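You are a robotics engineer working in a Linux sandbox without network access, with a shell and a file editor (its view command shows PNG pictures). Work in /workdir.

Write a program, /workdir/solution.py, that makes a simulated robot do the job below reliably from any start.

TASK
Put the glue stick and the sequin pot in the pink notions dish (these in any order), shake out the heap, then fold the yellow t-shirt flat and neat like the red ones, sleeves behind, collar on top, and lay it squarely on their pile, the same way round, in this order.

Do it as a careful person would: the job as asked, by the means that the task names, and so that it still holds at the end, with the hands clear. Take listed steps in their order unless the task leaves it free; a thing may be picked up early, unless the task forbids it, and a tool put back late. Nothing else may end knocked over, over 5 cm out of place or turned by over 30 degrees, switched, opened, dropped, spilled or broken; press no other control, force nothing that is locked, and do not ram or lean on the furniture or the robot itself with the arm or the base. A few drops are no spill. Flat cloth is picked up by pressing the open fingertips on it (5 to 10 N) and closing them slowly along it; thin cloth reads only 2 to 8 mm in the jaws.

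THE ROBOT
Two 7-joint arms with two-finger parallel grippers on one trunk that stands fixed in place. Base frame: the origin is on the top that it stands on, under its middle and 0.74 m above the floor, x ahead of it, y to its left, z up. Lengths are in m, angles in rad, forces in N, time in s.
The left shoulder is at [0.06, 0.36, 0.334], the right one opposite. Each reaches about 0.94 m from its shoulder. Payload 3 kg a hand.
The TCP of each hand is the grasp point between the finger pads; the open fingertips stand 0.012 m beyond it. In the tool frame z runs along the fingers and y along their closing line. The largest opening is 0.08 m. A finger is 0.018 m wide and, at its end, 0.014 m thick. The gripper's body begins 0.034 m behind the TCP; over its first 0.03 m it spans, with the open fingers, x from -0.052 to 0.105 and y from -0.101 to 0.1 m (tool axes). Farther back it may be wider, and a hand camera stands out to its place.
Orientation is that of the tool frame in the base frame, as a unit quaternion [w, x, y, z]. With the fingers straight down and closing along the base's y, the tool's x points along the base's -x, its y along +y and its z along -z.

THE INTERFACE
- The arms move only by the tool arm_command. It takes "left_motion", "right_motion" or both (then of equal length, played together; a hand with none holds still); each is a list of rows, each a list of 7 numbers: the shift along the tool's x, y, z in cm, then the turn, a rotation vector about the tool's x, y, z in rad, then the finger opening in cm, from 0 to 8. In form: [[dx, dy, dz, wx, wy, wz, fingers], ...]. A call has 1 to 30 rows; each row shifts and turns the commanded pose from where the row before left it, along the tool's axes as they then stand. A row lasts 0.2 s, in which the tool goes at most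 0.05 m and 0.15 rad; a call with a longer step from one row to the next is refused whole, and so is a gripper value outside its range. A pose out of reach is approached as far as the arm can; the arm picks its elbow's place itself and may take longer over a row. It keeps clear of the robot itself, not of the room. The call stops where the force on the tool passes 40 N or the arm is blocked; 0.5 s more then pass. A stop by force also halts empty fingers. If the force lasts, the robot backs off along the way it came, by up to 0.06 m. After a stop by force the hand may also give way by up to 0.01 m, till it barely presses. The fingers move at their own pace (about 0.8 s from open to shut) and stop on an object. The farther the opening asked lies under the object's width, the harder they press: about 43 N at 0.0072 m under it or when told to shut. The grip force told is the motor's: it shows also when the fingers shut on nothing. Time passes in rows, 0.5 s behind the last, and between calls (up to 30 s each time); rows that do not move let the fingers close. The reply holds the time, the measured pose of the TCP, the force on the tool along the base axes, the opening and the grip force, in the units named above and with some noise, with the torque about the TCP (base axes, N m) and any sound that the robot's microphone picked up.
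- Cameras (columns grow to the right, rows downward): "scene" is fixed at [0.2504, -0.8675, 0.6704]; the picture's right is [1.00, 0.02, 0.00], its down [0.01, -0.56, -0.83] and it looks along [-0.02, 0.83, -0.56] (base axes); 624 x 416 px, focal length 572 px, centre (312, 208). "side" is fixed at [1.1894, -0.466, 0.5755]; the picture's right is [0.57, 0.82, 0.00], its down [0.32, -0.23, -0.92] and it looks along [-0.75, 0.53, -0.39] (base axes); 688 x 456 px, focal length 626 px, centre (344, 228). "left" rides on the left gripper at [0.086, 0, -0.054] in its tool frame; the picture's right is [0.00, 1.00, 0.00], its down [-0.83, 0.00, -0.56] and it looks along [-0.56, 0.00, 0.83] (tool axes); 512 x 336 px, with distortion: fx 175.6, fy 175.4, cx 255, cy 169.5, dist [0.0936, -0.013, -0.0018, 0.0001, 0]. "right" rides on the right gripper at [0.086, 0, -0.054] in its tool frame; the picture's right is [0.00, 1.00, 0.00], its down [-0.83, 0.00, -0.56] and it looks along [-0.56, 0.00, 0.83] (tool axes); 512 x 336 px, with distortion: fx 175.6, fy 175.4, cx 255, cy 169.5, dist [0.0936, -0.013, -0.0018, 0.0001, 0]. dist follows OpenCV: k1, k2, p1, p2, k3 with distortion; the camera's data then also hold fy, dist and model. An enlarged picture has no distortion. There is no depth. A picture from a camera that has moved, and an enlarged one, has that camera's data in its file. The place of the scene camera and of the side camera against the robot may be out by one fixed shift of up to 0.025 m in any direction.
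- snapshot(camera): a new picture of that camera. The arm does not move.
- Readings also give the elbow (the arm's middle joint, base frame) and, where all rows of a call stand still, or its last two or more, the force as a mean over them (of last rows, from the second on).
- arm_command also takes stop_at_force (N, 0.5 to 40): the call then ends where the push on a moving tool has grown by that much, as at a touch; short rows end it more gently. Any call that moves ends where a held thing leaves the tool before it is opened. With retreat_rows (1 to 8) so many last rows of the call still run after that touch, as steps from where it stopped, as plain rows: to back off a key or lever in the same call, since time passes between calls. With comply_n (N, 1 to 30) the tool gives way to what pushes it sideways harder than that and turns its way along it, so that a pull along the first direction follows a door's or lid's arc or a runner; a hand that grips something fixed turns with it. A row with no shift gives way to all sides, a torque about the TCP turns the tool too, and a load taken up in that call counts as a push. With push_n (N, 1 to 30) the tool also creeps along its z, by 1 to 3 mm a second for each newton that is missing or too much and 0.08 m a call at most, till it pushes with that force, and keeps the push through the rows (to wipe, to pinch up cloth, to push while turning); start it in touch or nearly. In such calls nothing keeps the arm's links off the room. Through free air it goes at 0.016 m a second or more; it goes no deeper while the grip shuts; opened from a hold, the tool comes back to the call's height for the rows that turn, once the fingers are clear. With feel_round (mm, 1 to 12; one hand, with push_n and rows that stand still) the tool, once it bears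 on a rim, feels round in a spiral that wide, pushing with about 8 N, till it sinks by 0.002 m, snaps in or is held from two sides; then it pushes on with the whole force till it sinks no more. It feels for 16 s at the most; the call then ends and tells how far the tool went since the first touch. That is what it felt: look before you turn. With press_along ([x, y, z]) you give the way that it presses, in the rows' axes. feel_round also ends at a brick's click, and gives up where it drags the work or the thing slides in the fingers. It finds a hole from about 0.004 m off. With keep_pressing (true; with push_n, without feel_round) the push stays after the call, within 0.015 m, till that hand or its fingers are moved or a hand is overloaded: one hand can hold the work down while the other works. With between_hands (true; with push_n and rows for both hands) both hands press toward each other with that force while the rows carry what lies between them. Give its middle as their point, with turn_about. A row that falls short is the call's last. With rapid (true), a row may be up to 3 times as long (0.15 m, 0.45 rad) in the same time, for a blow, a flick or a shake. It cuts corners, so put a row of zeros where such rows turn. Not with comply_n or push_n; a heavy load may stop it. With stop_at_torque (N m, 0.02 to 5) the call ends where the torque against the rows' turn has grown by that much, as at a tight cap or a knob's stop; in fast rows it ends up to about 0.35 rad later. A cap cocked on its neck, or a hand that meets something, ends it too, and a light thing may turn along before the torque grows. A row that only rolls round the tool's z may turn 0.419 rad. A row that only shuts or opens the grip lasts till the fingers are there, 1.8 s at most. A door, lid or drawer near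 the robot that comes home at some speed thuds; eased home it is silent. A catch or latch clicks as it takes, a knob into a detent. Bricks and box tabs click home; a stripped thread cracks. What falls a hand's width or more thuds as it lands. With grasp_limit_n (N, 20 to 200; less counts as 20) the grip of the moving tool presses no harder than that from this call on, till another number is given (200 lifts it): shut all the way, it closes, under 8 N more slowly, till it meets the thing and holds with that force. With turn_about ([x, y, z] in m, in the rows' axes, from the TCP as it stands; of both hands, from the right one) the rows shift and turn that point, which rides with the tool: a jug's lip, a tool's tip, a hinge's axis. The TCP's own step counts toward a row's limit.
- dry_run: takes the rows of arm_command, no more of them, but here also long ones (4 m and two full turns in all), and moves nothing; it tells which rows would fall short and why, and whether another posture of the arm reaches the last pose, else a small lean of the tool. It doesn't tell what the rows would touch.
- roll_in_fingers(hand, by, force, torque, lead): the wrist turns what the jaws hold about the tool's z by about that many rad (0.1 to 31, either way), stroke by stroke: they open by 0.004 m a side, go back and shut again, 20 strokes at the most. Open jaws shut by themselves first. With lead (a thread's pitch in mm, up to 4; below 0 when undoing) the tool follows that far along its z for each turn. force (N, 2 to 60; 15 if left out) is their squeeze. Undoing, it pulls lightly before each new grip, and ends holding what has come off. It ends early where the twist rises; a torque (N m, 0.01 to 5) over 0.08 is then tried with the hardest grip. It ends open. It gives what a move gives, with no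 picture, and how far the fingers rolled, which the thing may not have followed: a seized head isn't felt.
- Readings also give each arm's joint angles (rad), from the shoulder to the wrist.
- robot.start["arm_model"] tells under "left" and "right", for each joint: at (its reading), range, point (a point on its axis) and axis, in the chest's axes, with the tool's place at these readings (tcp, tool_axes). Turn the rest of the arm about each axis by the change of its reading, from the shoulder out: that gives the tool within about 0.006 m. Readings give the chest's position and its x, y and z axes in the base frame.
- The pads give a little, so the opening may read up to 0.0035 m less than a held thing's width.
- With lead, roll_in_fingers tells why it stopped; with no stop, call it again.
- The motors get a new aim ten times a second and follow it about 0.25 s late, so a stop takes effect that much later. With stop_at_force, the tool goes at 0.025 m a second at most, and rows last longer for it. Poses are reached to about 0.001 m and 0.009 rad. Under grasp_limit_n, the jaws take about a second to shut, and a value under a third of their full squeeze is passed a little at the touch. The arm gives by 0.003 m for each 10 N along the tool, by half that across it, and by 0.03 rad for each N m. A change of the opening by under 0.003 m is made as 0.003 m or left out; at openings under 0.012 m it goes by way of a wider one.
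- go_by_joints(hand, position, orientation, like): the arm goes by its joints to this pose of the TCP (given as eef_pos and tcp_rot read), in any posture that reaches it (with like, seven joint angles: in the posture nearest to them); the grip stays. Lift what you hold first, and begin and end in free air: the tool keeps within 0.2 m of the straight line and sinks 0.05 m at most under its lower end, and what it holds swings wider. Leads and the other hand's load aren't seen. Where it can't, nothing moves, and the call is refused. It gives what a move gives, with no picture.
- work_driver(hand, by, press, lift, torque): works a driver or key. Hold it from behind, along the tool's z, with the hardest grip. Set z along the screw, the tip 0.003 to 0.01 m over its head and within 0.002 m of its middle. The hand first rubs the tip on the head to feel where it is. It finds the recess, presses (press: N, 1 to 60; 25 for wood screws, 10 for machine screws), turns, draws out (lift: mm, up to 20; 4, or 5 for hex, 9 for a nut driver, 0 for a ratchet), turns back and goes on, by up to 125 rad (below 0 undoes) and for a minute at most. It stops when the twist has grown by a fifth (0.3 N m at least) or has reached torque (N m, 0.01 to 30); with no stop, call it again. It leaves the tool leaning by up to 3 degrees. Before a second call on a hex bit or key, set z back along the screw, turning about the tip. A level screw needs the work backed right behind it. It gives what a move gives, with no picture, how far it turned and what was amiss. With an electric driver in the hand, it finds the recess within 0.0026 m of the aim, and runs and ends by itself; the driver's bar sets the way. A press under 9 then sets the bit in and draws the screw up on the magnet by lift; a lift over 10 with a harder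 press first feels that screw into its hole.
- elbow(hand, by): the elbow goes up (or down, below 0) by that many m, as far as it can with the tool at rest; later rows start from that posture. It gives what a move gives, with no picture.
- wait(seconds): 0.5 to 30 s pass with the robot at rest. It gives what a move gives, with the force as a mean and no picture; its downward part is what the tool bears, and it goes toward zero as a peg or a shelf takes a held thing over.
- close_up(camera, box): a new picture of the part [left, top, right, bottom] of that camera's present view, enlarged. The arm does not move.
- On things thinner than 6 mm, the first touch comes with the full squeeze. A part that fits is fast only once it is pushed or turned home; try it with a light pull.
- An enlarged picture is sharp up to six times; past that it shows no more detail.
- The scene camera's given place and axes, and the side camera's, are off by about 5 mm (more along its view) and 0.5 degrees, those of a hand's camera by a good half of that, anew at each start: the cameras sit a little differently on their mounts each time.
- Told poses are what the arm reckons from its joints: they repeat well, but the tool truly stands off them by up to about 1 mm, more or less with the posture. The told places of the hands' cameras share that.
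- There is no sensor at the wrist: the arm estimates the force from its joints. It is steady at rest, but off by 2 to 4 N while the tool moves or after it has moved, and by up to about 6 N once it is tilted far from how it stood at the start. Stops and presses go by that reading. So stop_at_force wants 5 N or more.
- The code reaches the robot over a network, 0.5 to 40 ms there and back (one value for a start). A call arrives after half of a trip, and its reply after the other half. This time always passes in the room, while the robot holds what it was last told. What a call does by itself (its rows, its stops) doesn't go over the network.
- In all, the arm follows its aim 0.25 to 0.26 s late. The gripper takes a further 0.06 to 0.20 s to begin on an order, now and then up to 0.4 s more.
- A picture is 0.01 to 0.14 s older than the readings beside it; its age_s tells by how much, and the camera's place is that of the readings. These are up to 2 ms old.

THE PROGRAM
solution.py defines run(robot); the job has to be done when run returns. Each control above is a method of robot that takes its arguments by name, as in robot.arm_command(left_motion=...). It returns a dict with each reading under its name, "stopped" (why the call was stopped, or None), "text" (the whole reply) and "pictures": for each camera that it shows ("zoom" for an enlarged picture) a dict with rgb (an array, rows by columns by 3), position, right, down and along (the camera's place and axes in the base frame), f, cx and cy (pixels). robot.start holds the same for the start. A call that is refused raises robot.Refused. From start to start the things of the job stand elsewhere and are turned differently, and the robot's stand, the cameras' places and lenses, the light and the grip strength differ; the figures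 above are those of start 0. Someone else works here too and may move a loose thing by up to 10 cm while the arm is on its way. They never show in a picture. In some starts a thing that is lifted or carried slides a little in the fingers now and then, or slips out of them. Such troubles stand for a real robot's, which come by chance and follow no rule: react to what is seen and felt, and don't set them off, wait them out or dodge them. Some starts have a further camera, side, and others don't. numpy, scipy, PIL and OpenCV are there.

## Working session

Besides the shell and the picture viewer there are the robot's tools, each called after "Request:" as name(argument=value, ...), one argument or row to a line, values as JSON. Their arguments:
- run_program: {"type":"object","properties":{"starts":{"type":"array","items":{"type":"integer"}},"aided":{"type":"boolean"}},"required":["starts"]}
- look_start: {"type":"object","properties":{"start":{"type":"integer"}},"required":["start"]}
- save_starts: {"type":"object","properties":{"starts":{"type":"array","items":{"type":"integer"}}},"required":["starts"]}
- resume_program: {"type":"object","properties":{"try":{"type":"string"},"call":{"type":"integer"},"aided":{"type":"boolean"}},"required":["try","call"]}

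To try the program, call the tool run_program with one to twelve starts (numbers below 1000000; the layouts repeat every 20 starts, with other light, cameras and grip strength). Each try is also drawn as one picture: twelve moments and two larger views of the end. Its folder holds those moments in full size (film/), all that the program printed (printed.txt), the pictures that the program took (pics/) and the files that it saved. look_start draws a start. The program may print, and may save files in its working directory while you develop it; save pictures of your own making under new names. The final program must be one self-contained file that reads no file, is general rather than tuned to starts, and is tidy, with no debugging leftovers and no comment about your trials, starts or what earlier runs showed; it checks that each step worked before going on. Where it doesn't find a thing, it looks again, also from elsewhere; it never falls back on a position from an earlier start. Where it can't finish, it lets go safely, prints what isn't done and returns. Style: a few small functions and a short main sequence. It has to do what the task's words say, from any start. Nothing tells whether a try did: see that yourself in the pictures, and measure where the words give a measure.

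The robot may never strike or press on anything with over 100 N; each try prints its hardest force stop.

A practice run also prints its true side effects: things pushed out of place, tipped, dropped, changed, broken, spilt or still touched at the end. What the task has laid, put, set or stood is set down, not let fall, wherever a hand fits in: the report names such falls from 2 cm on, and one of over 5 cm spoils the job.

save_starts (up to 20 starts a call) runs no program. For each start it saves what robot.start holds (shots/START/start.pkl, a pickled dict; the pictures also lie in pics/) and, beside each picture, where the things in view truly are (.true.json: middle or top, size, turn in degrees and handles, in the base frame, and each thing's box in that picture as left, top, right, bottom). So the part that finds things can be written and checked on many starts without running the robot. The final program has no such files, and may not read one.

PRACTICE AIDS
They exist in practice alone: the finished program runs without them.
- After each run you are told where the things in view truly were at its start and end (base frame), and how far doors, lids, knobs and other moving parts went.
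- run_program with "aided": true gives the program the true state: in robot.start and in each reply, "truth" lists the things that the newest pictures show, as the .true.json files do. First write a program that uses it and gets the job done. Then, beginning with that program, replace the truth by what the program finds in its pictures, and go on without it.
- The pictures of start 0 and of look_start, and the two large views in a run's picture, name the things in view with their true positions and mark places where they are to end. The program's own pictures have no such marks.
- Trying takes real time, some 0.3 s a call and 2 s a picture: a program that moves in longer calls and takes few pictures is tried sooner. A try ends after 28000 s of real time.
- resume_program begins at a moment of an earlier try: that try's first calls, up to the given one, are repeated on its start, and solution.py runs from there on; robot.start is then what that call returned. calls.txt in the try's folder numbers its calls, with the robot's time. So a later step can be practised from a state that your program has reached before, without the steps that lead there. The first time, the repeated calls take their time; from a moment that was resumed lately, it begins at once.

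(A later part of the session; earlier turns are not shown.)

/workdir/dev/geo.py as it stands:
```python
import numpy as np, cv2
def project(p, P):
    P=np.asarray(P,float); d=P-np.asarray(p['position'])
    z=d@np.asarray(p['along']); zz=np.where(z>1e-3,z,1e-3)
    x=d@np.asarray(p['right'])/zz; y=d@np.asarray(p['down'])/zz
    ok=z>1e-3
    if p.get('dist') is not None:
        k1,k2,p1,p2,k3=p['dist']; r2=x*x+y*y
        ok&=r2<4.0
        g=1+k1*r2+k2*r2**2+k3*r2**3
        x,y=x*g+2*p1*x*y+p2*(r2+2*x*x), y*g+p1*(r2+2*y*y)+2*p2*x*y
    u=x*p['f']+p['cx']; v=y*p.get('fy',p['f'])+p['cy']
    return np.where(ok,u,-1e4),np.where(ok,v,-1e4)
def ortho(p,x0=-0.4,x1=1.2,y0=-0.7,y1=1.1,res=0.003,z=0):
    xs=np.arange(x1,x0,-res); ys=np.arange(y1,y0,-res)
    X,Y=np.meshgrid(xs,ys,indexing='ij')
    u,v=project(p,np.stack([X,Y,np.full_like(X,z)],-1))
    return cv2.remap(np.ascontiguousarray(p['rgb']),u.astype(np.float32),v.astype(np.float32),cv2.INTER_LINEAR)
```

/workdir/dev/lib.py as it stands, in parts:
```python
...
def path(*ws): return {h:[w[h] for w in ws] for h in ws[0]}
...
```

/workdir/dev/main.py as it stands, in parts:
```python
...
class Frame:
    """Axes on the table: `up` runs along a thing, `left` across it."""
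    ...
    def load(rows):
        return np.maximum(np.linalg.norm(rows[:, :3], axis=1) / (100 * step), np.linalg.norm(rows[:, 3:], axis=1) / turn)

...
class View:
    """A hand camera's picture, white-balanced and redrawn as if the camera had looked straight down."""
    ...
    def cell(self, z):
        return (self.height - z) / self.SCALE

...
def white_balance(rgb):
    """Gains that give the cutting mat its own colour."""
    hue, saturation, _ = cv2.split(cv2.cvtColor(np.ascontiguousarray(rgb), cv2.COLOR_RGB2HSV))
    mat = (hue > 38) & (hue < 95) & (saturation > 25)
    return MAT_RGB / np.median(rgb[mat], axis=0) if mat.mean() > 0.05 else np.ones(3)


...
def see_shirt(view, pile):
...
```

View /workdir/dev/out/s.png

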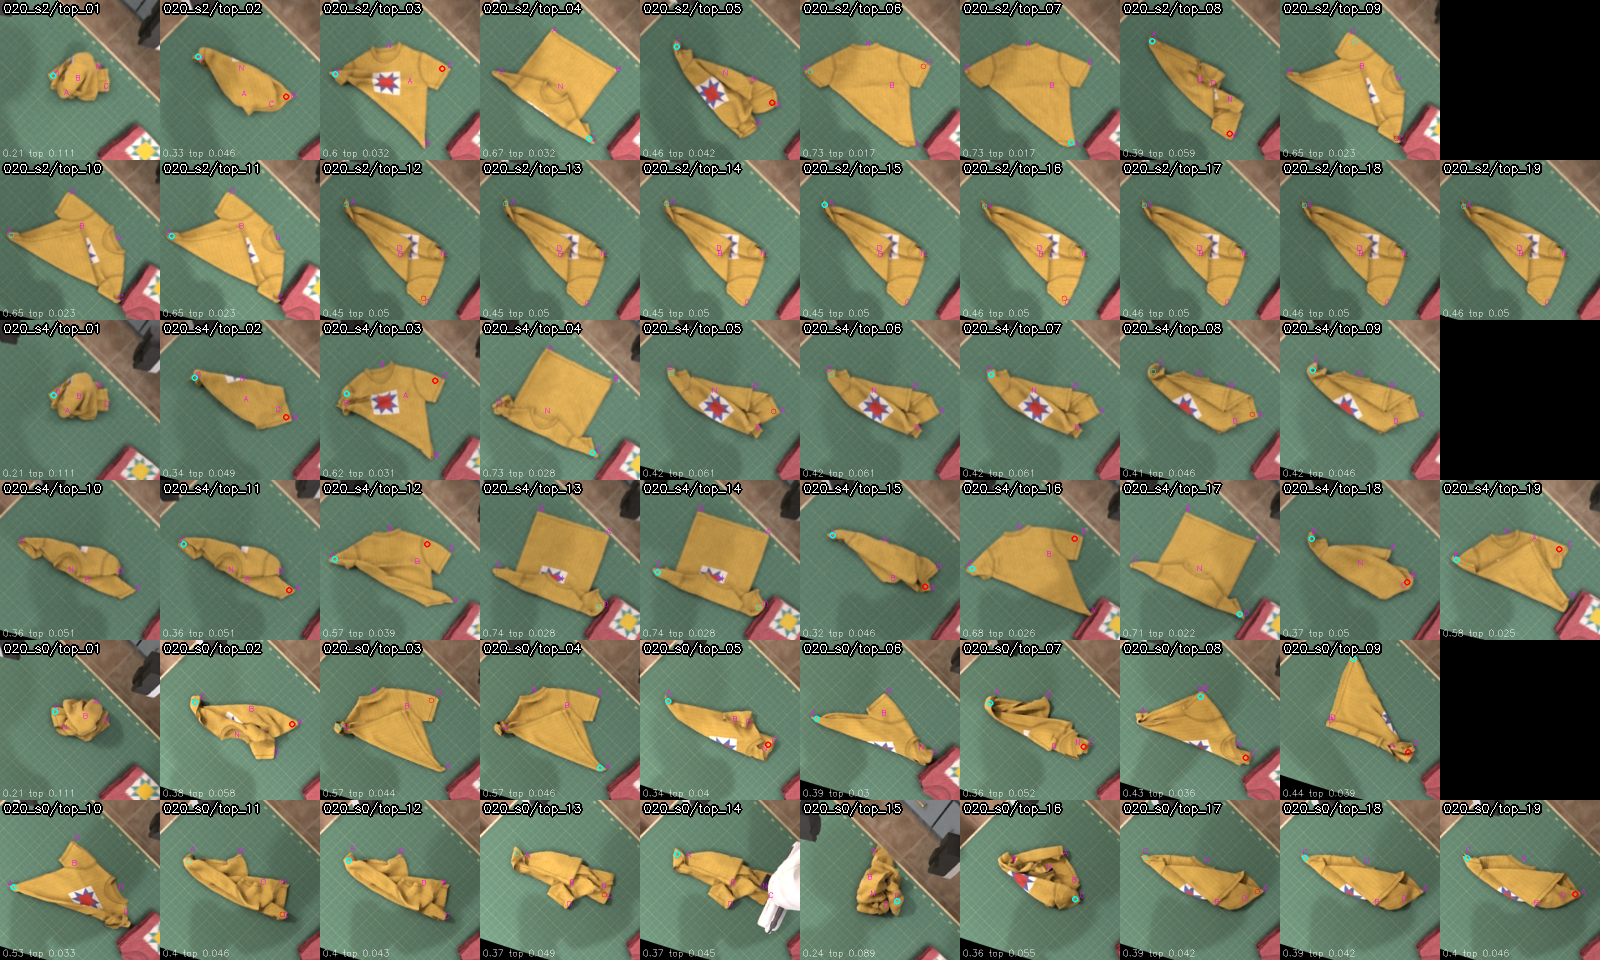

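```bash
cd /workdir && grep -h -B2 -A3 'passed its limit' runs/020_start2/log.txt | grep -v '^[<>l]' | cut -c1-210 | head -50; sed -n '/#66 /,/look 3/p' runs/020_start2/log.txt | cut -c1-220
```

```text
   #123 n18 t249 l [0.629, 0.519, 0.015] g40.0 F[-1, 0, 3] q[-0.7, 0.7, 0.4, 2.0, -0.5, 0.5, -1.4] r [0.648, 0.071, 0.015] g40.0 F[-1, 2, 5] q[1.0, 1.1, -0.5, 1.3, 0.6, 0.9, -1.3]
  ! #123 stopped in row 18 (left hand): the force on the tool passed its limit at 40 N (the readings are from after the stop); the commanded pose is now the measured one
   #124 n1 t250 l [0.629, 0.519, 0.015] g40.0 F[-1, 0, 3] q[-0.7, 0.7, 0.4, 2.0, -0.5, 0.5, -1.4] r [0.648, 0.071, 0.015] g40.0 F[-1, 1, 5] q[1.0, 1.1, -0.5, 1.3, 0.6, 0.9, -1.3]
   #125 n2 t251 l [0.628, 0.519, 0.104] g40.0 F[1, 1, -1] q[-0.8, 0.5, 0.5, 2.1, -0.4, 0.7, -1.5] r [0.647, 0.071, 0.104] g40.0 F[-1, 0, -1] q[1.0, 0.9, -0.5, 1.4, 0.5, 1.0, -1.2]
  pinch False [40.0, 40.0]
--
   #151 n22 t320 l [0.724, 0.24, 0.039] g40.0 F[0, 0, -1] q[-0.5, 1.1, 0.8, 1.6, -1.0, 0.9, -2.1] r [0.337, 0.08, 0.048] g40.0 F[1, 2, 4] q[1.2, 0.5, -0.2, 2.3, 0.2, 0.4, 0.5]
  ! #151 stopped in row 22 (right hand): the force on the tool passed its limit at 40 N (the readings are from after the stop); the commanded pose is now the measured one
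   #152 n1 t321 l [0.724, 0.24, 0.039] g40.0 F[0, 0, -1] q[-0.5, 1.1, 0.8, 1.6, -1.0, 0.9, -2.1] r [0.337, 0.08, 0.05] g40.0 F[-2, 1, 5] q[1.2, 0.5, -0.2, 2.3, 0.2, 0.4, 0.5]
   #153 n2 t322 l [0.724, 0.241, 0.129] g40.0 F[0, 0, -1] q[-0.6, 0.9, 0.9, 1.6, -0.8, 1.0, -2.1] r [0.337, 0.079, 0.138] g40.0 F[0, 2, 1] q[1.2, 0.2, -0.2, 2.3, 0.1, 0.6, 0.5]
  pinch False [40.0, 40.0]
--
   #157 n14 t334 l [0.588, 0.495, 0.014] g40.0 F[0, 0, 1] q[-0.7, 0.7, 0.4, 2.2, -0.6, 0.5, 1.4]
  ! #157 stopped in row 14 (left hand): the force on the tool passed its limit at 40 N (the readings are from after the stop); the commanded pose is now the measured one
   #158 n1 t334 l [0.588, 0.496, 0.014] g40.0 F[0, 0, 1] q[-0.7, 0.7, 0.4, 2.2, -0.6, 0.5, 1.4]
   #159 n2 t335 l [0.588, 0.495, 0.103] g40.0 F[1, 1, 0] q[-0.8, 0.4, 0.6, 2.2, -0.4, 0.6, 1.2]
  pinch False [40.0]
--
   #171 n20 t365 l [0.748, 0.508, 0.012] g40.0 F[-1, 1, 3] q[-0.8, 1.1, 0.7, 1.4, -0.8, 0.9, -2.2] r [0.376, 0.197, 0.015] g40.0 F[1, 0, 4] q[1.2, 0.8, -0.2, 1.8, 0.3, 0.6, 0.2]
  ! #171 stopped in row 20 (left hand): the force on the tool passed its limit at 40 N (the readings are from after the stop); the commanded pose is now the measured one
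   #172 n1 t366 l [0.748, 0.508, 0.013] g40.0 F[0, 1, 1] q[-0.8, 1.1, 0.7, 1.4, -0.8, 0.9, -2.2] r [0.376, 0.197, 0.015] g40.0 F[1, 0, 4] q[1.2, 0.8, -0.2, 1.8, 0.3, 0.6, 0.2]
   #173 n2 t367 l [0.748, 0.508, 0.103] g40.0 F[1, 1, 0] q[-0.8, 1.0, 0.8, 1.5, -0.8, 1.0, -2.3] r [0.376, 0.198, 0.105] g40.0 F[0, 1, 2] q[1.3, 0.6, -0.2, 1.9, 0.2, 0.7, 0.2]
  pinch False [40.0, 40.0]
--
   #177 n13 t379 l [0.755, 0.507, 0.013] g40.0 F[0, 0, 0] q[-0.6, 1.0, 0.5, 1.4, -0.6, 0.8, 0.6]
  ! #177 stopped in row 13 (left hand): the force on the tool passed its limit at 40 N (the readings are from after the stop); the commanded pose is now the measured one
   #178 n1 t380 l [0.755, 0.507, 0.013] g40.0 F[0, 0, 0] q[-0.6, 1.0, 0.5, 1.4, -0.6, 0.8, 0.6]
   #179 n2 t381 l [0.755, 0.507, 0.103] g40.0 F[0, 1, 0] q[-0.6, 0.9, 0.5, 1.5, -0.5, 0.9, 0.5]
  pinch False [40.0]
--
   #183 n2 t388 l [0.752, 0.508, 0.012] g0.0 F[0, 2, 3] q[-0.6, 1.0, 0.5, 1.4, -0.6, 0.8, 0.5]
   #184 n1 t390 l [0.752, 0.509, 0.012] g32.8 F[0, 2, 0] q[-0.6, 1.0, 0.5, 1.4, -0.6, 0.8, 0.5]
  ! #184 stopped in row 1 (left hand): the force on the tool passed its limit at 40 N (the readings are from after the stop); the commanded pose is now the measured one
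   #185 n2 t391 l [0.752, 0.51, 0.102] g40.0 F[0, 1, -1] q[-0.6, 0.9, 0.5, 1.5, -0.5, 0.9, 0.5]
  pinch False [40.0]
--
   #188 n13 t397 l [0.749, 0.511, 0.013] g40.0 F[-1, 1, -1] q[-0.6, 1.0, 0.5, 1.5, -0.6, 0.8, 0.6]
   #189 n2 t398 l [0.75, 0.512, 0.013] g8.0 F[1, 2, 0] q[-0.6, 1.0, 0.5, 1.5, -0.6, 0.8, 0.6]
  ! #189 stopped in row 2 (left hand): the force on the tool passed its limit at 40 N (the readings are from after the stop); the commanded pose is now the measured one
  pinch True [8.0]
   #190 n14 t402 l [0.578, 0.244, 0.58] g0.0 F[0, 1, 0] q[-0.8, -0.1, 1.0, 1.5, 0.0, 1.7, -0.6]
   #191 n10 t406 l [0.579, 0.244, 0.598] g0.0 F[2, 1, 1] q[-0.9, 0.0, 1.1, 1.4, 0.0, 1.8, -0.6]
--
   #197 n20 t422 l [0.743, 0.516, 0.013] g40.0 F[-1, 0, 0] q[-0.8, 1.1, 0.8, 1.5, -0.9, 0.9, -2.2] r [0.377, 0.196, 0.015] g40.0 F[-2, 0, 3] q[1.2, 0.8, -0.2, 1.8, 0.3, 0.6, 0.2]
  ! #197 stopped in row 20 (left hand): the force on the tool passed its limit at 40 N (the readings are from after the stop); the commanded pose is now the measured one
   #198 n1 t423 l [0.743, 0.516, 0.013] g40.0 F[-1, 0, 0] q[-0.8, 1.1, 0.8, 1.5, -0.9, 0.9, -2.2] r [0.377, 0.196, 0.015] g40.0 F[-1, 1, 3] q[1.2, 0.8, -0.2, 1.8, 0.3, 0.6, 0.2]
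   #199 n2 t424 l [0.743, 0.516, 0.103] g40.0 F[1, 0, -1] q[-0.9, 1.0, 0.9, 1.5, -0.8, 1.0, -2.2] r [0.377, 0.196, 0.104] g40.0 F[-2, 0, 0] q[1.3, 0.6, -0.2, 1.9, 0.2, 0.7, 0.2]
  pinch False [40.0, 40.0]
--
   #204 n2 t436 l [0.745, 0.517, 0.012] g0.0 F[0, 0, 4] q[-0.6, 1.0, 0.5, 1.5, -0.6, 0.8, 0.9]
   #66 n15 t100 l [0.675, 0.255, 0.017] g39.6 F[-2, 1, 6] q[-0.1, 0.8, 0.2, 1.9, -0.3, 0.6, -1.5]
   #67 n2 t102 l [0.675, 0.256, 0.017] g3.6 F[-3, 1, 10] q[-0.1, 0.8, 0.2, 1.9, -0.3, 0.6, -1.5]
  pinch True [3.6]
   #68 n13 t105 l [0.58, 0.242, 0.576] g3.2 F[1, 1, -1] q[-0.1, -0.0, 0.3, 1.5, 0.0, 1.7, -0.6]
   #69 n10 t108 l [0.58, 0.242, 0.596] g3.2 F[-1, 1, -1] q[-0.1, 0.0, 0.3, 1.4, -0.0, 1.8, -0.6]
   #70 n22 t113 l [0.743, 0.474, 0.04] g3.2 F[0, 0, 0] q[-0.3, 0.8, 0.1, 1.6, -0.1, 0.7, -0.9]
   #71 n1 t114 l [0.742, 0.474, 0.04] g49.6 F[0, 0, 0] q[-0.3, 0.8, 0.1, 1.6, -0.2, 0.7, -0.9]
   #72 n2 t115 l [0.742, 0.474, 0.131] g49.6 F[0, 1, 0] q[-0.3, 0.7, 0.2, 1.6, -0.1, 0.8, -0.9]
< hang_by_one True
   #73 n10 t117 l [0.547, 0.251, 0.469] g79.6 F[1, 0, -1] q[-0.0, 0.0, 0.3, 1.7, -0.0, 1.8, 0.0]
look 2 at #74 face_up False
< find_hem None
> hang_by_two at #74 ( {[0.752, 0.478] [0.591, 0.128]} 0.330 4)
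   #75 n19 t122 l [0.754, 0.476, 0.015] g39.6 F[1, -1, 6] q[-0.3, 0.9, 0.2, 1.5, -0.2, 0.7, -2.0] r [0.591, 0.128, 0.015] g40.0 F[-2, 0, 6] q[0.6, 1.0, 0.2, 1.4, -0.2, 0.8, -0.3]
   #76 n2 t124 l [0.754, 0.477, 0.015] g3.6 F[-1, 1, 5] q[-0.3, 0.9, 0.2, 1.5, -0.2, 0.7, -2.0] r [0.591, 0.128, 0.015] g3.6 F[0, 0, 6] q[0.6, 1.0, 0.2, 1.4, -0.3, 0.8, -0.3]
  pinch True [3.6, 3.6]
   #77 n10 t126 l [0.7, 0.383, 0.427] g3.2 F[0, 1, -1] q[-0.4, 0.3, 0.4, 1.5, -0.1, 1.4, -2.2] r [0.49, 0.081, 0.426] g3.2 F[0, 2, 1] q[0.5, 0.2, 0.3, 1.6, -0.1, 1.4, -0.1]
   #78 n1 t128 l [0.711, 0.397, 0.43] g3.2 F[-1, -1, 0] q[-0.4, 0.3, 0.4, 1.4, -0.1, 1.4, -2.2] r [0.482, 0.069, 0.43] g3.2 F[1, 0, 1] q[0.5, 0.1, 0.3, 1.7, -0.0, 1.4, -0.1]
   #79 n2 t131 l [0.747, 0.447, 0.43] g3.2 F[-2, -1, 0] q[-0.4, 0.5, 0.3, 1.2, -0.2, 1.5, -2.2] r [0.447, 0.019, 0.43] g3.2 F[0, 3, 0] q[0.5, -0.1, 0.3, 1.9, 0.0, 1.3, -0.2]
  ! #79 stopped in row 2 (right hand): the force on the tool changed by as much as was asked; the commanded pose now lies on the row's line, as far along as the tool got
   #80 n1 t132 l [0.739, 0.437, 0.43] g3.2 F[-1, 1, -1] q[-0.4, 0.4, 0.3, 1.2, -0.1, 1.5, -2.2] r [0.454, 0.028, 0.429] g3.2 F[0, 1, 1] q[0.5, -0.0, 0.3, 1.9, 0.0, 1.3, -0.2]
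   #81 n10 t135 l [0.739, 0.436, 0.45] g3.2 F[-1, 1, 0] q[-0.3, 0.5, 0.3, 1.2, -0.1, 1.5, -2.2] r [0.453, 0.028, 0.45] g3.2 F[0, 2, 2] q[0.5, -0.0, 0.3, 1.8, 0.0, 1.4, -0.2]
   #82 n22 t140 l [0.634, 0.513, 0.02] g3.2 F[0, -1, 0] q[-0.5, 0.7, 0.2, 2.0, -0.3, 0.5, -2.2] r [0.348, 0.101, 0.021] g3.2 F[1, 1, 3] q[0.8, 0.6, 0.2, 2.2, -0.3, 0.4, 0.3]
   #83 n1 t145 l [0.634, 0.512, 0.021] g25.2 F[0, 1, 0] q[-0.5, 0.7, 0.2, 2.0, -0.3, 0.5, -2.2] r [0.347, 0.101, 0.02] g25.2 F[0, -1, 2] q[0.8, 0.6, 0.2, 2.2, -0.3, 0.4, 0.3]
   #84 n2 t146 l [0.634, 0.513, 0.11] g25.2 F[0, 0, 1] q[-0.6, 0.5, 0.3, 2.1, -0.2, 0.6, -2.3] r [0.347, 0.101, 0.11] g25.2 F[-1, 0, 2] q[0.7, 0.4, 0.3, 2.2, -0.2, 0.6, 0.2]
< hang_by_two True
   #85 n16 t150 r [0.36, -0.499, 0.42] g80.0 F[1, -1, 2] q[0.1, -0.8, -0.4, 2.5, -0.3, 1.4, -0.5]
   #86 n16 t154 l [0.547, 0.251, 0.47] g80.0 F[-1, 1, 0] q[-0.2, 0.0, 0.5, 1.7, -0.0, 1.8, 0.0]
look 3 at #87 face_up False
```

```bash
cd /workdir && for s in 0 4 10; do grep -h '  ! #' runs/020_start$s/log.txt | grep -v 'changed by as much' | cut -c1-150; echo; done
```

```text
  ! #10 left hand out of reach, approached as far as the arm can: row 11 (row 11: the arm would meet the other arm; short by 0.034 m and 0.052 rad)
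  ! #27 left hand out of reach, approached as far as the arm can: row 4 (row 4: the arm would meet the other arm; short by 0.006 m and 0.052 rad)
  ! #29 left hand out of reach, approached as far as the arm can: row 2 (row 2: the arm would meet the other arm; short by 0.011 m and 0.035 rad)
  ! #33 left hand out of reach, approached as far as the arm can: row 11 (row 11: the arm would meet the other arm; short by 0.035 m and 0.052 rad)
  ! #50 left hand out of reach, approached as far as the arm can: row 5 (row 5: the arm would meet the other arm; short by 0.007 m and 0.07 rad)
  ! #52 left hand out of reach, approached as far as the arm can: row 2 (row 2: the arm would meet the other arm; short by 0.024 m and 0.087 rad)
  ! #82 stopped in row 19 (right hand): the force on the tool passed its limit at 40 N (the readings are from after the stop); the commanded pose is n
  ! #167 stopped in row 18 (left hand): the force on the tool passed its limit at 40 N (the readings are from after the stop); the commanded pose is n
  ! #182 stopped in row 19 (left hand): the force on the tool passed its limit at 40 N (the readings are from after the stop); the commanded pose is n
  ! #185 right hand out of reach, approached as far as the arm can: row 2 (row 2: the arm would meet the other arm; short by 0.036 m and 0.0 rad)
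  ! #192 left hand out of reach, approached as far as the arm can: row 9 (row 9: the arm would meet the other arm; short by 0.012 m and 0.0 rad)
  ! #192 the right wrist leant on something, up to 10 N
  ! #193 the right wrist leant on something, up to 10 N
  ! #216 stopped in row 17 (right hand): the force on the tool passed its limit at 40 N (the readings are from after the stop); the commanded pose is 

  ! #27 left hand out of reach, approached as far as the arm can: row 7 (row 7: the arm would meet the other arm; short by 0.015 m and 0.14 rad)
  ! #29 left hand out of reach, approached as far as the arm can: row 3 (row 3: the arm would meet the other arm; short by 0.015 m and 0.035 rad)
  ! #52 left hand out of reach, approached as far as the arm can: row 4 (row 4: the arm would meet the other arm; short by 0.035 m and 0.087 rad)
  ! #104 stopped in row 18 (left hand): the force on the tool passed its limit at 40 N (the readings are from after the stop); the commanded pose is n
  ! #110 stopped in row 13 (left hand): the force on the tool passed its limit at 40 N (the readings are from after the stop); the commanded pose is n
  ! #124 stopped in row 18 (left hand): the force on the tool passed its limit at 40 N (the readings are from after the stop); the commanded pose is n
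  ! #148 stopped in row 22 (right hand): the force on the tool passed its limit at 40 N (the readings are from after the stop); the commanded pose is 
  ! #167 stopped in row 16 (left hand): the force on the tool passed its limit at 46 N (the readings are from after the stop); the commanded pose is n
  ! #172 stopped in row 16 (left hand): the force on the tool passed its limit at 40 N (the readings are from after the stop); the commanded pose is n
  ! #191 stopped in row 22 (right hand): the force on the tool passed its limit at 40 N (the readings are from after the stop); the commanded pose is 
  ! #261 stopped in row 22 (right hand): the force on the tool passed its limit at 50 N (the readings are from after the stop); the commanded pose is 

  ! #10 left hand out of reach, approached as far as the arm can: row 10 (row 10: the arm would meet the other arm; short by 0.027 m and 0.035 rad)
  ! #27 left hand out of reach, approached as far as the arm can: row 4 (row 4: the arm would meet the other arm; short by 0.012 m and 0.105 rad)
  ! #29 left hand out of reach, approached as far as the arm can: row 2 (row 2: the arm would meet the other arm; short by 0.005 m and 0.017 rad)
  ! #33 left hand out of reach, approached as far as the arm can: row 10 (row 10: the arm would meet the other arm; short by 0.028 m and 0.052 rad)
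  ! #50 left hand out of reach, approached as far as the arm can: row 5 (row 5: the arm would meet the other arm; short by 0.014 m and 0.14 rad)
  ! #52 left hand out of reach, approached as far as the arm can: row 2 (row 2: the arm would meet the other arm; short by 0.041 m and 0.14 rad)
  ! #82 stopped in row 19 (right hand): the force on the tool passed its limit at 40 N (the readings are from after the stop); the commanded pose is n
  ! #104 stopped in row 22 (right hand): the force on the tool passed its limit at 40 N (the readings are from after the stop); the commanded pose is 
  ! #139 stopped in row 22 (right hand): the force on the tool passed its limit at 40 N (the readings are from after the stop); the commanded pose is 
  ! #159 stopped in row 2 (left hand): the force on the tool passed its limit at 40 N (the readings are from after the stop); the commanded pose is no
  ! #194 stopped in row 2 (left hand): the force on the tool passed its limit at 40 N (the readings are from after the stop); the commanded pose is no
  ! #273 stopped in row 2 (left hand): the force on the tool passed its limit at 40 N (the readings are from after the stop); the commanded pose is no
```

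```bash
cd /workdir && grep -n "def pinch" -A32 dev/lib.py | head -70; for s in 2 4 0 10; do grep -B2 '^  pinch' runs/020_start$s/log.txt | grep -v '^--' | sed 's/ q\[[^]]*\]//g' | cut -c1-120 | paste - - - | grep -v stopped | grep -v 'g40.0.*g40.0.*False' | sed 's/#[0-9]* n[0-9]* t[0-9]*//g' | cut -c1-220 | head -8; done
```

```text
144:def pinch(b,spots,opening=4.0,force=7):
145-    "spots: hand -> (xy, R)"
146-    b.move(**{h:[(V(*xy,0.09),R,opening),(V(*xy,0.022),R,opening)] for h,(xy,R) in spots.items()})
147-    gs=[opening]*4+list(np.linspace(opening,0,6)[1:])+[0]*2
148-    b.send({h:[[0]*6+[float(g)] for g in gs] for h in spots},push_n=force)
149-    for h in spots: b.g[h]=0
150-def best_yaw(b,h,xy,ang,z=0.02):
151-    "closing line along angle ang"
152-    out=[]
153-    for k in (-2,-1,0,1):
154-        yaw=(ang-np.pi/2)%np.pi+k*np.pi
155-        az=np.arctan2(xy[1]-SHOULDER[h][1],xy[0]-SHOULDER[h][0])
156-        out.append((abs(yaw-az-0.3),yaw))
157-    return down(min(out)[1])
158-
159-def reach_lean(h,p,margin=0.695):
160-    r=np.hypot(*(np.asarray(p[:2])-SHOULDER[h][:2]))
161-    for a in np.arange(0,1.3,0.05):
162-        wr=r-0.2104*np.sin(a)-0.088*np.cos(a); wz=p[2]+0.2104*np.cos(a)-0.088*np.sin(a)-0.334
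163-        if np.hypot(wr,wz)<margin: return a
164-    return None
165-def at(h,p,yaw,g=None):
166-    p=np.asarray(p,float); a=reach_lean(h,p)
167-    if a is None: a=0.7; print('UNREACH',h,p)
168-    return (p,lean(down(yaw),p[:2]-SHOULDER[h][:2],a),g)
169-def yaw_of(b,h):
170-    x=b.pose(h)[1].apply([0,1,0]); return np.arctan2(-x[0],x[1])
171-def notions(b,robot):
172-    b.move(left=(V(0.45,0.2,0.55),lean(down(0),(-1,0),0.25)),right=(V(0.35,-0.55,0.45),down(-0.3)))
173-    b.snap('left'); T={t['name']:t for t in b.truth}
174-    b.move(left=(V(0.40,-0.02,0.45),lean(down(-0.7),(-1,1),0.4))); b.snap('left'); T.update({t['name']:t for t in b.truth})
175-    d=np.array(T['pink notions dish']['top']); a=np.radians(T['pink notions dish']['yaw']); e=V(-np.sin(a),np.cos(a),0); f=V(np.cos(a),np.sin(a),0)
176-    for name,zg,sgn in (('sequin pot',0.018,-1),('glue stick',0.055,1)):
--
204:def pinch(b,spots,opening=4.0,force=7,z=0.0135):
205-    "spots: hand -> (xy, R)"
206-    b.move(**{h:[(V(*xy,0.07),R,opening),(V(*xy,0.025),R,opening),(V(*xy,z),R,opening)] for h,(xy,R) in spots.items()})
207-    rows={}
208-    for h in spots:
209-        dz=float(np.clip((force-b.last[h+'_wrist_force'][2])*0.03,-0.4,0.2))
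210-        rows[h]=[[0,0,dz*(k==0),0,0,0,float(g)] for k,g in enumerate(list(np.linspace(opening,0,5)[1:])+[0])]; b.g[h]=0
211-    b.send(rows)
212-def keys(b):
213-    y=b.shirt(); A,B,C,D=np.array(y['own_corners'])[:,:2]; N=np.array(y['neck'][:2])
214-    ax=unit((A+B)/2-N); return A,B,C,D,N,ax,V(-ax[1],ax[0])
215-def yaw_for(h,xy,d,pref=0.0):
216-    "yaw with closing line along d"
217-    az=np.arctan2(xy[1]-SHOULDER[h][1],xy[0]-SHOULDER[h][0]); mid=az+pref
218-    y=np.arctan2(d[1],d[0])-np.pi/2
219-    return mid+(y-mid+np.pi/2)%np.pi-np.pi/2
220-def arc(h,p,q,yaw,hgt,n=6,zend=0.025):
221-    out=[]
222-    for t in np.linspace(0,np.pi,n+1)[1:]:
223-        xy=p+(q-p)*(1-np.cos(t))/2
224-        out.append(at(h,V(*xy,0.014+(zend-0.014)*t/np.pi+hgt*np.sin(t)),yaw))
225-    return out
226-def letgo(b,hs,g=3):
227-    b.grip(hold=2,**{h:g for h in hs})
228-    b.move(**{h:(b.pose(h)[0]+V(0,0,0.09),) for h in hs})
    l [0.675, 0.255, 0.017] g39.6 F[-2, 1, 6]	    l [0.675, 0.256, 0.017] g3.6 F[-3, 1, 10]	  pinch True [3.6]
    l [0.754, 0.476, 0.015] g39.6 F[1, -1, 6] r [0.591, 0.128, 0.015] g40.0 F[-2, 0, 6]	    l [0.754, 0.477, 0.015] g3.6 F[-1, 1, 5] r [0.591, 0.128, 0.015] g3.6 F[0, 0, 6]	  pinch True [3.6, 3.6]
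    l [0.631, 0.51, 0.014] g40.0 F[0, 0, 14] r [0.654, 0.083, 0.014] g40.0 F[0, 2, 10]	    l [0.631, 0.51, 0.015] g4.0 F[0, 1, 0] r [0.653, 0.083, 0.015] g4.0 F[0, 3, 4]	  pinch True [4.0, 4.0]
    l [0.371, 0.139, 0.014] g40.0 F[0, 1, 1]	    l [0.371, 0.139, 0.012] g3.6 F[-1, 0, 0]	  pinch True [3.6]
    l [0.75, 0.496, 0.016] g39.6 F[0, 1, 4] r [0.528, 0.114, 0.015] g40.0 F[-2, -1, 4]	    l [0.75, 0.497, 0.016] g3.6 F[-3, 2, 11] r [0.53, 0.114, 0.014] g4.0 F[1, 0, 8]	  pinch True [3.6, 4.0]
    l [0.344, 0.117, 0.014] g40.0 F[-1, 2, 12]	    l [0.344, 0.118, 0.014] g4.0 F[-1, 1, 0]	  pinch True [4.0]
    l [0.744, 0.489, 0.014] g40.0 F[0, 0, 5] r [0.37, 0.181, 0.016] g40.0 F[-1, -1, 1]	    l [0.743, 0.489, 0.014] g4.0 F[0, 1, 4] r [0.37, 0.181, 0.015] g4.0 F[-1, 0, 3]	  pinch True [4.0, 4.0]
    l [0.585, 0.494, 0.014] g40.0 F[0, 1, 0]	    l [0.585, 0.494, 0.012] g4.0 F[0, 1, 4]	  pinch True [4.0]
    l [0.634, 0.292, 0.017] g39.6 F[0, 0, 5]	    l [0.634, 0.293, 0.016] g4.0 F[-1, -1, 10]	  pinch True [4.0]
    l [0.673, 0.516, 0.018] g40.0 F[-2, 2, 11] r [0.515, 0.152, 0.016] g40.0 F[-1, -1, 2]	    l [0.674, 0.516, 0.018] g4.0 F[2, 0, 11] r [0.516, 0.152, 0.016] g2.8 F[-2, 0, 4]	  pinch True [4.0, 2.8]
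    l [0.593, 0.496, 0.017] g39.6 F[0, 0, 5] r [0.643, 0.145, 0.016] g40.0 F[0, 0, 0]	    l [0.594, 0.496, 0.016] g4.0 F[-3, 0, 12] r [0.643, 0.145, 0.015] g4.0 F[2, 1, 4]	  pinch True [4.0, 4.0]
    l [0.368, 0.13, 0.013] g40.0 F[0, -1, 0]	    l [0.368, 0.13, 0.013] g3.6 F[-2, 1, 5]	  pinch True [3.6]
    l [0.649, 0.537, 0.016] g40.0 F[0, 0, 6]	    l [0.65, 0.537, 0.016] g4.0 F[0, -1, 9]	  pinch True [4.0]
    l [0.664, 0.513, 0.016] g40.0 F[1, -1, 5]	    l [0.664, 0.513, 0.016] g7.6 F[0, -1, 11]	  pinch True [7.6]
    l [0.636, 0.592, 0.017] g40.0 F[0, 0, 6] r [0.45, 0.17, 0.015] g39.6 F[0, 2, 5]	    l [0.636, 0.593, 0.016] g3.6 F[2, 1, 8] r [0.45, 0.171, 0.015] g3.6 F[-1, 0, 5]	  pinch True [3.6, 3.6]
    l [0.589, 0.549, 0.014] g40.0 F[-1, 0, 5] r [0.654, 0.178, 0.016] g40.0 F[-1, 0, 9]	    l [0.59, 0.548, 0.014] g3.2 F[3, 1, 8] r [0.654, 0.177, 0.016] g3.6 F[-2, -1, 2]	  pinch True [3.2, 3.6]
    l [0.6, 0.252, 0.015] g40.0 F[0, -1, 4]	    l [0.6, 0.252, 0.015] g4.2 F[-1, -1, 6]	  pinch True [4.2]
    l [0.615, 0.502, 0.018] g40.1 F[-1, -1, 8] r [0.527, 0.116, 0.016] g39.8 F[-1, 0, 5]	    l [0.615, 0.502, 0.018] g7.0 F[-1, -1, 14] r [0.528, 0.116, 0.016] g3.7 F[0, 0, 8]	  pinch True [7.0, 3.7]
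    l [0.34, 0.097, 0.016] g39.7 F[1, -2, 2]	    l [0.341, 0.097, 0.014] g3.4 F[1, -1, 2]	  pinch True [3.4]
    l [0.612, 0.529, 0.014] g39.5 F[0, -4, 17] r [0.442, 0.132, 0.018] g39.8 F[-2, 1, 12]	    l [0.612, 0.529, 0.016] g4.1 F[1, -1, 1] r [0.442, 0.132, 0.019] g7.7 F[-2, 2, 7]	  pinch True [4.1, 7.7]
    l [0.49, 0.48, 0.014] g39.7 F[-2, 0, 9]	    l [0.49, 0.48, 0.014] g4.2 F[1, -1, 4]	  pinch True [4.2]
    l [0.616, 0.503, 0.018] g40.0 F[0, 0, 8] r [0.441, 0.131, 0.018] g39.8 F[-2, 2, 6]	    l [0.617, 0.504, 0.018] g4.6 F[-2, -2, 11] r [0.442, 0.131, 0.018] g8.0 F[1, -1, 10]	  pinch True [4.6, 8.0]
    l [0.595, 0.244, 0.017] g40.0 F[0, 0, 5] r [0.352, 0.064, 0.019] g39.8 F[0, 0, 9]	    l [0.596, 0.245, 0.016] g4.1 F[-1, 1, 10] r [0.352, 0.065, 0.019] g5.3 F[-2, 2, 8]	  pinch True [4.1, 5.3]
    l [0.742, 0.346, 0.015] g39.8 F[1, -2, 10] r [0.365, 0.13, 0.019] g39.5 F[-1, -1, 9]	    l [0.742, 0.346, 0.015] g3.5 F[0, 0, 6] r [0.365, 0.131, 0.019] g4.3 F[-2, 2, 10]	  pinch True [3.5, 4.3]
    l [0.634, 0.222, 0.016] g40.0 F[-1, 0, 7]	    l [0.634, 0.222, 0.016] g4.4 F[-2, 0, 5]	  pinch True [4.4]
    l [0.627, 0.477, 0.016] g39.6 F[0, -1, 9] r [0.479, 0.104, 0.015] g40.0 F[-1, 1, 6]	    l [0.627, 0.477, 0.017] g4.8 F[1, 0, 6] r [0.479, 0.104, 0.015] g3.0 F[-1, -2, 4]	  pinch True [4.8, 3.0]
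    l [0.331, 0.074, 0.015] g40.0 F[0, 0, 0]	    l [0.332, 0.074, 0.014] g3.3 F[1, -1, 3]	  pinch True [3.3]
    l [0.619, 0.508, 0.014] g40.0 F[0, 0, 0] r [0.408, 0.088, 0.015] g40.0 F[0, -1, 2]	    l [0.619, 0.508, 0.012] g3.3 F[0, 0, 1] r [0.409, 0.088, 0.015] g4.4 F[1, -1, 4]	  pinch True [3.3, 4.4]
    l [0.708, 0.269, 0.015] g40.0 F[2, 0, 4] r [0.339, 0.054, 0.015] g39.6 F[0, 0, 4]	    l [0.708, 0.269, 0.015] g4.4 F[-1, 2, 4] r [0.339, 0.055, 0.015] g4.4 F[-1, 1, 7]	  pinch True [4.4, 4.4]
    l [0.339, 0.014, 0.014] g40.0 F[1, 0, 0]	    l [0.34, 0.014, 0.012] g3.3 F[1, 0, 2]	  pinch True [3.3]
    l [0.62, 0.509, 0.016] g40.0 F[-1, -2, 5] r [0.52, 0.053, 0.016] g40.0 F[-2, 0, 5]	    l [0.62, 0.509, 0.015] g5.2 F[-1, -2, 9] r [0.52, 0.054, 0.015] g2.2 F[0, 0, 6]	  pinch True [5.2, 2.2]
    l [0.51, 0.46, 0.015] g40.0 F[0, 0, 4] r [0.613, 0.08, 0.015] g40.0 F[-2, -1, 3]	    l [0.51, 0.459, 0.015] g5.9 F[-2, -2, 7] r [0.613, 0.08, 0.015] g4.1 F[-1, 0, 8]	  pinch True [5.9, 4.1]
```

```bash
cd /workdir && python3 - <<'E'
import sys; sys.path.insert(0,'dev')
from main import *
import json,glob
ims=[]
for st,n in ((2,87),(4,87),(10,87),(2,100)):
    import re
    fs=sorted(glob.glob('runs/020_start%d/pics/*_left.json'%st))
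    calls=[int(x) for x in re.findall(r'look \d+ at #(\d+)',open('runs/020_start%d/log.txt'%st).read())]
    c=calls[2 if n==87 else 3]
    f=[x for x in fs if int(x.split('/')[-1][:3])==c]
    print(st,c,f, fs[-1])
    if not f: continue
    p=json.load(open(f[0])); p['rgb']=cv2.imread(f[0][:-5]+'.png')[:,:,::-1]; v=View(p,white_balance(p['rgb']))
    pts=see_shirt(v,Frame((0.3,-0.04),(-1,1))).points
    ij=np.round((pts-v.foot)/v.cell(0.005)+360).astype(int); hsv=v.hsv[ij[:,0],ij[:,1]]; h=(hsv[:,0]+180)%360-180
    ny=~((h>25)&(h<100)&(hsv[:,1]>0.3))
    print(np.histogram(h[ny&(hsv[:,1]>0.3)],bins=np.arange(-180,30,15))[0], 'white',(hsv[:,1]<0.25).sum(), v.cell(0))
E
```

```text
2 87 [] runs/020_start2/pics/261_left.json
4 81 [] runs/020_start4/pics/297_left.json
10 81 [] runs/020_start10/pics/317_left.json
2 100 [] runs/020_start2/pics/261_left.json
```

```bash
cd /workdir && python3 - <<'E'
import sys; sys.path.insert(0,'dev')
from main import *
import json,glob
for st in (2,4,10,0):
    fs=sorted(glob.glob('runs/020_start%d/pics/*_left.json'%st))
    for f in fs[-21:-13]:
        p=json.load(open(f)); p['rgb']=cv2.imread(f[:-5]+'.png')[:,:,::-1]; v=View(p,white_balance(p['rgb']))
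        c=see_shirt(v,Frame((0.3,-0.04),(-1,1)))
        if c is None: continue
        pts=c.points
        ij=np.round((pts-v.foot)/v.cell(0.005)+360).astype(int); hsv=v.hsv[ij[:,0],ij[:,1]]; h=(hsv[:,0]+180)%360-180
        ny=~((h>25)&(h<100)&(hsv[:,1]>0.3))
        print(st,f[-13:-10],np.histogram(h[ny&(hsv[:,1]>0.3)],bins=np.arange(-165,30,15))[0], 'white',((hsv[:,1]<0.25)&(hsv[:,2]>0.6)).sum())
E
```

```text
2 078 [0 0 0 0 0 0 0 0 0 0 0 0] white 0
2 080 [0 0 0 0 0 0 0 0 0 0 0 0] white 0
2 092 [0 0 0 0 0 0 0 0 0 0 0 0] white 0
2 109 [  0   0  20  16   9   8   4   5  25  55 190 272] white 1148
2 126 [0 0 0 0 0 0 0 0 0 0 0 0] white 0
2 136 [0 0 0 0 0 0 0 0 0 0 0 0] white 0
2 152 [0 0 0 0 0 0 0 0 0 0 0 0] white 0
2 159 [0 0 0 0 0 0 0 0 0 0 0 0] white 0
4 072 [0 0 0 0 0 0 0 0 0 0 0 0] white 0
4 084 [0 0 0 0 0 0 0 0 0 0 0 0] white 0
4 102 [  0   0  49  26   8  17   4   9  31  65 216 361] white 1052
4 118 [0 0 0 0 0 0 0 0 0 0 0 0] white 0
4 129 [0 0 0 0 0 0 0 0 0 0 0 0] white 0
4 136 [0 0 0 0 0 0 0 0 0 0 0 0] white 0
4 142 [0 0 0 0 0 0 0 0 0 0 0 0] white 0
4 152 [0 0 0 0 0 0 0 0 0 0 0 0] white 0
10 070 [0 0 0 0 0 0 0 0 0 0 0 0] white 0
10 073 [0 0 0 0 0 0 0 0 0 0 0 0] white 0
10 085 [0 0 0 0 0 0 0 0 0 0 0 0] white 0
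10 102 [  0   0  83  39  24  16  14  17  37  70 197 280] white 1219
10 110 [  0   0  81  39  27  14  15  18  34  74 192 281] white 1236
10 121 [0 0 0 0 0 0 0 0 0 0 0 0] white 0
10 136 [0 0 0 0 0 0 0 0 0 0 0 0] white 0
10 152 [0 0 0 0 0 0 0 0 0 0 0 0] white 120
0 070 [  0   0 129  12   0   3   0   0   9  13  50  23] white 315
0 072 [0 0 0 0 0 0 0 0 0 0 0 0] white 0
0 085 [0 0 0 0 0 0 0 0 0 0 0 0] white 156
0 102 [0 0 0 0 0 0 0 0 0 0 0 0] white 0
0 109 [0 0 0 0 0 0 0 0 0 0 0 0] white 0
0 120 [0 0 0 0 0 0 0 0 0 0 0 0] white 0
0 136 [0 0 0 0 0 0 0 0 0 0 0 0] white 0
0 147 [0 0 0 0 0 0 0 0 0 0 0 0] white 0
```

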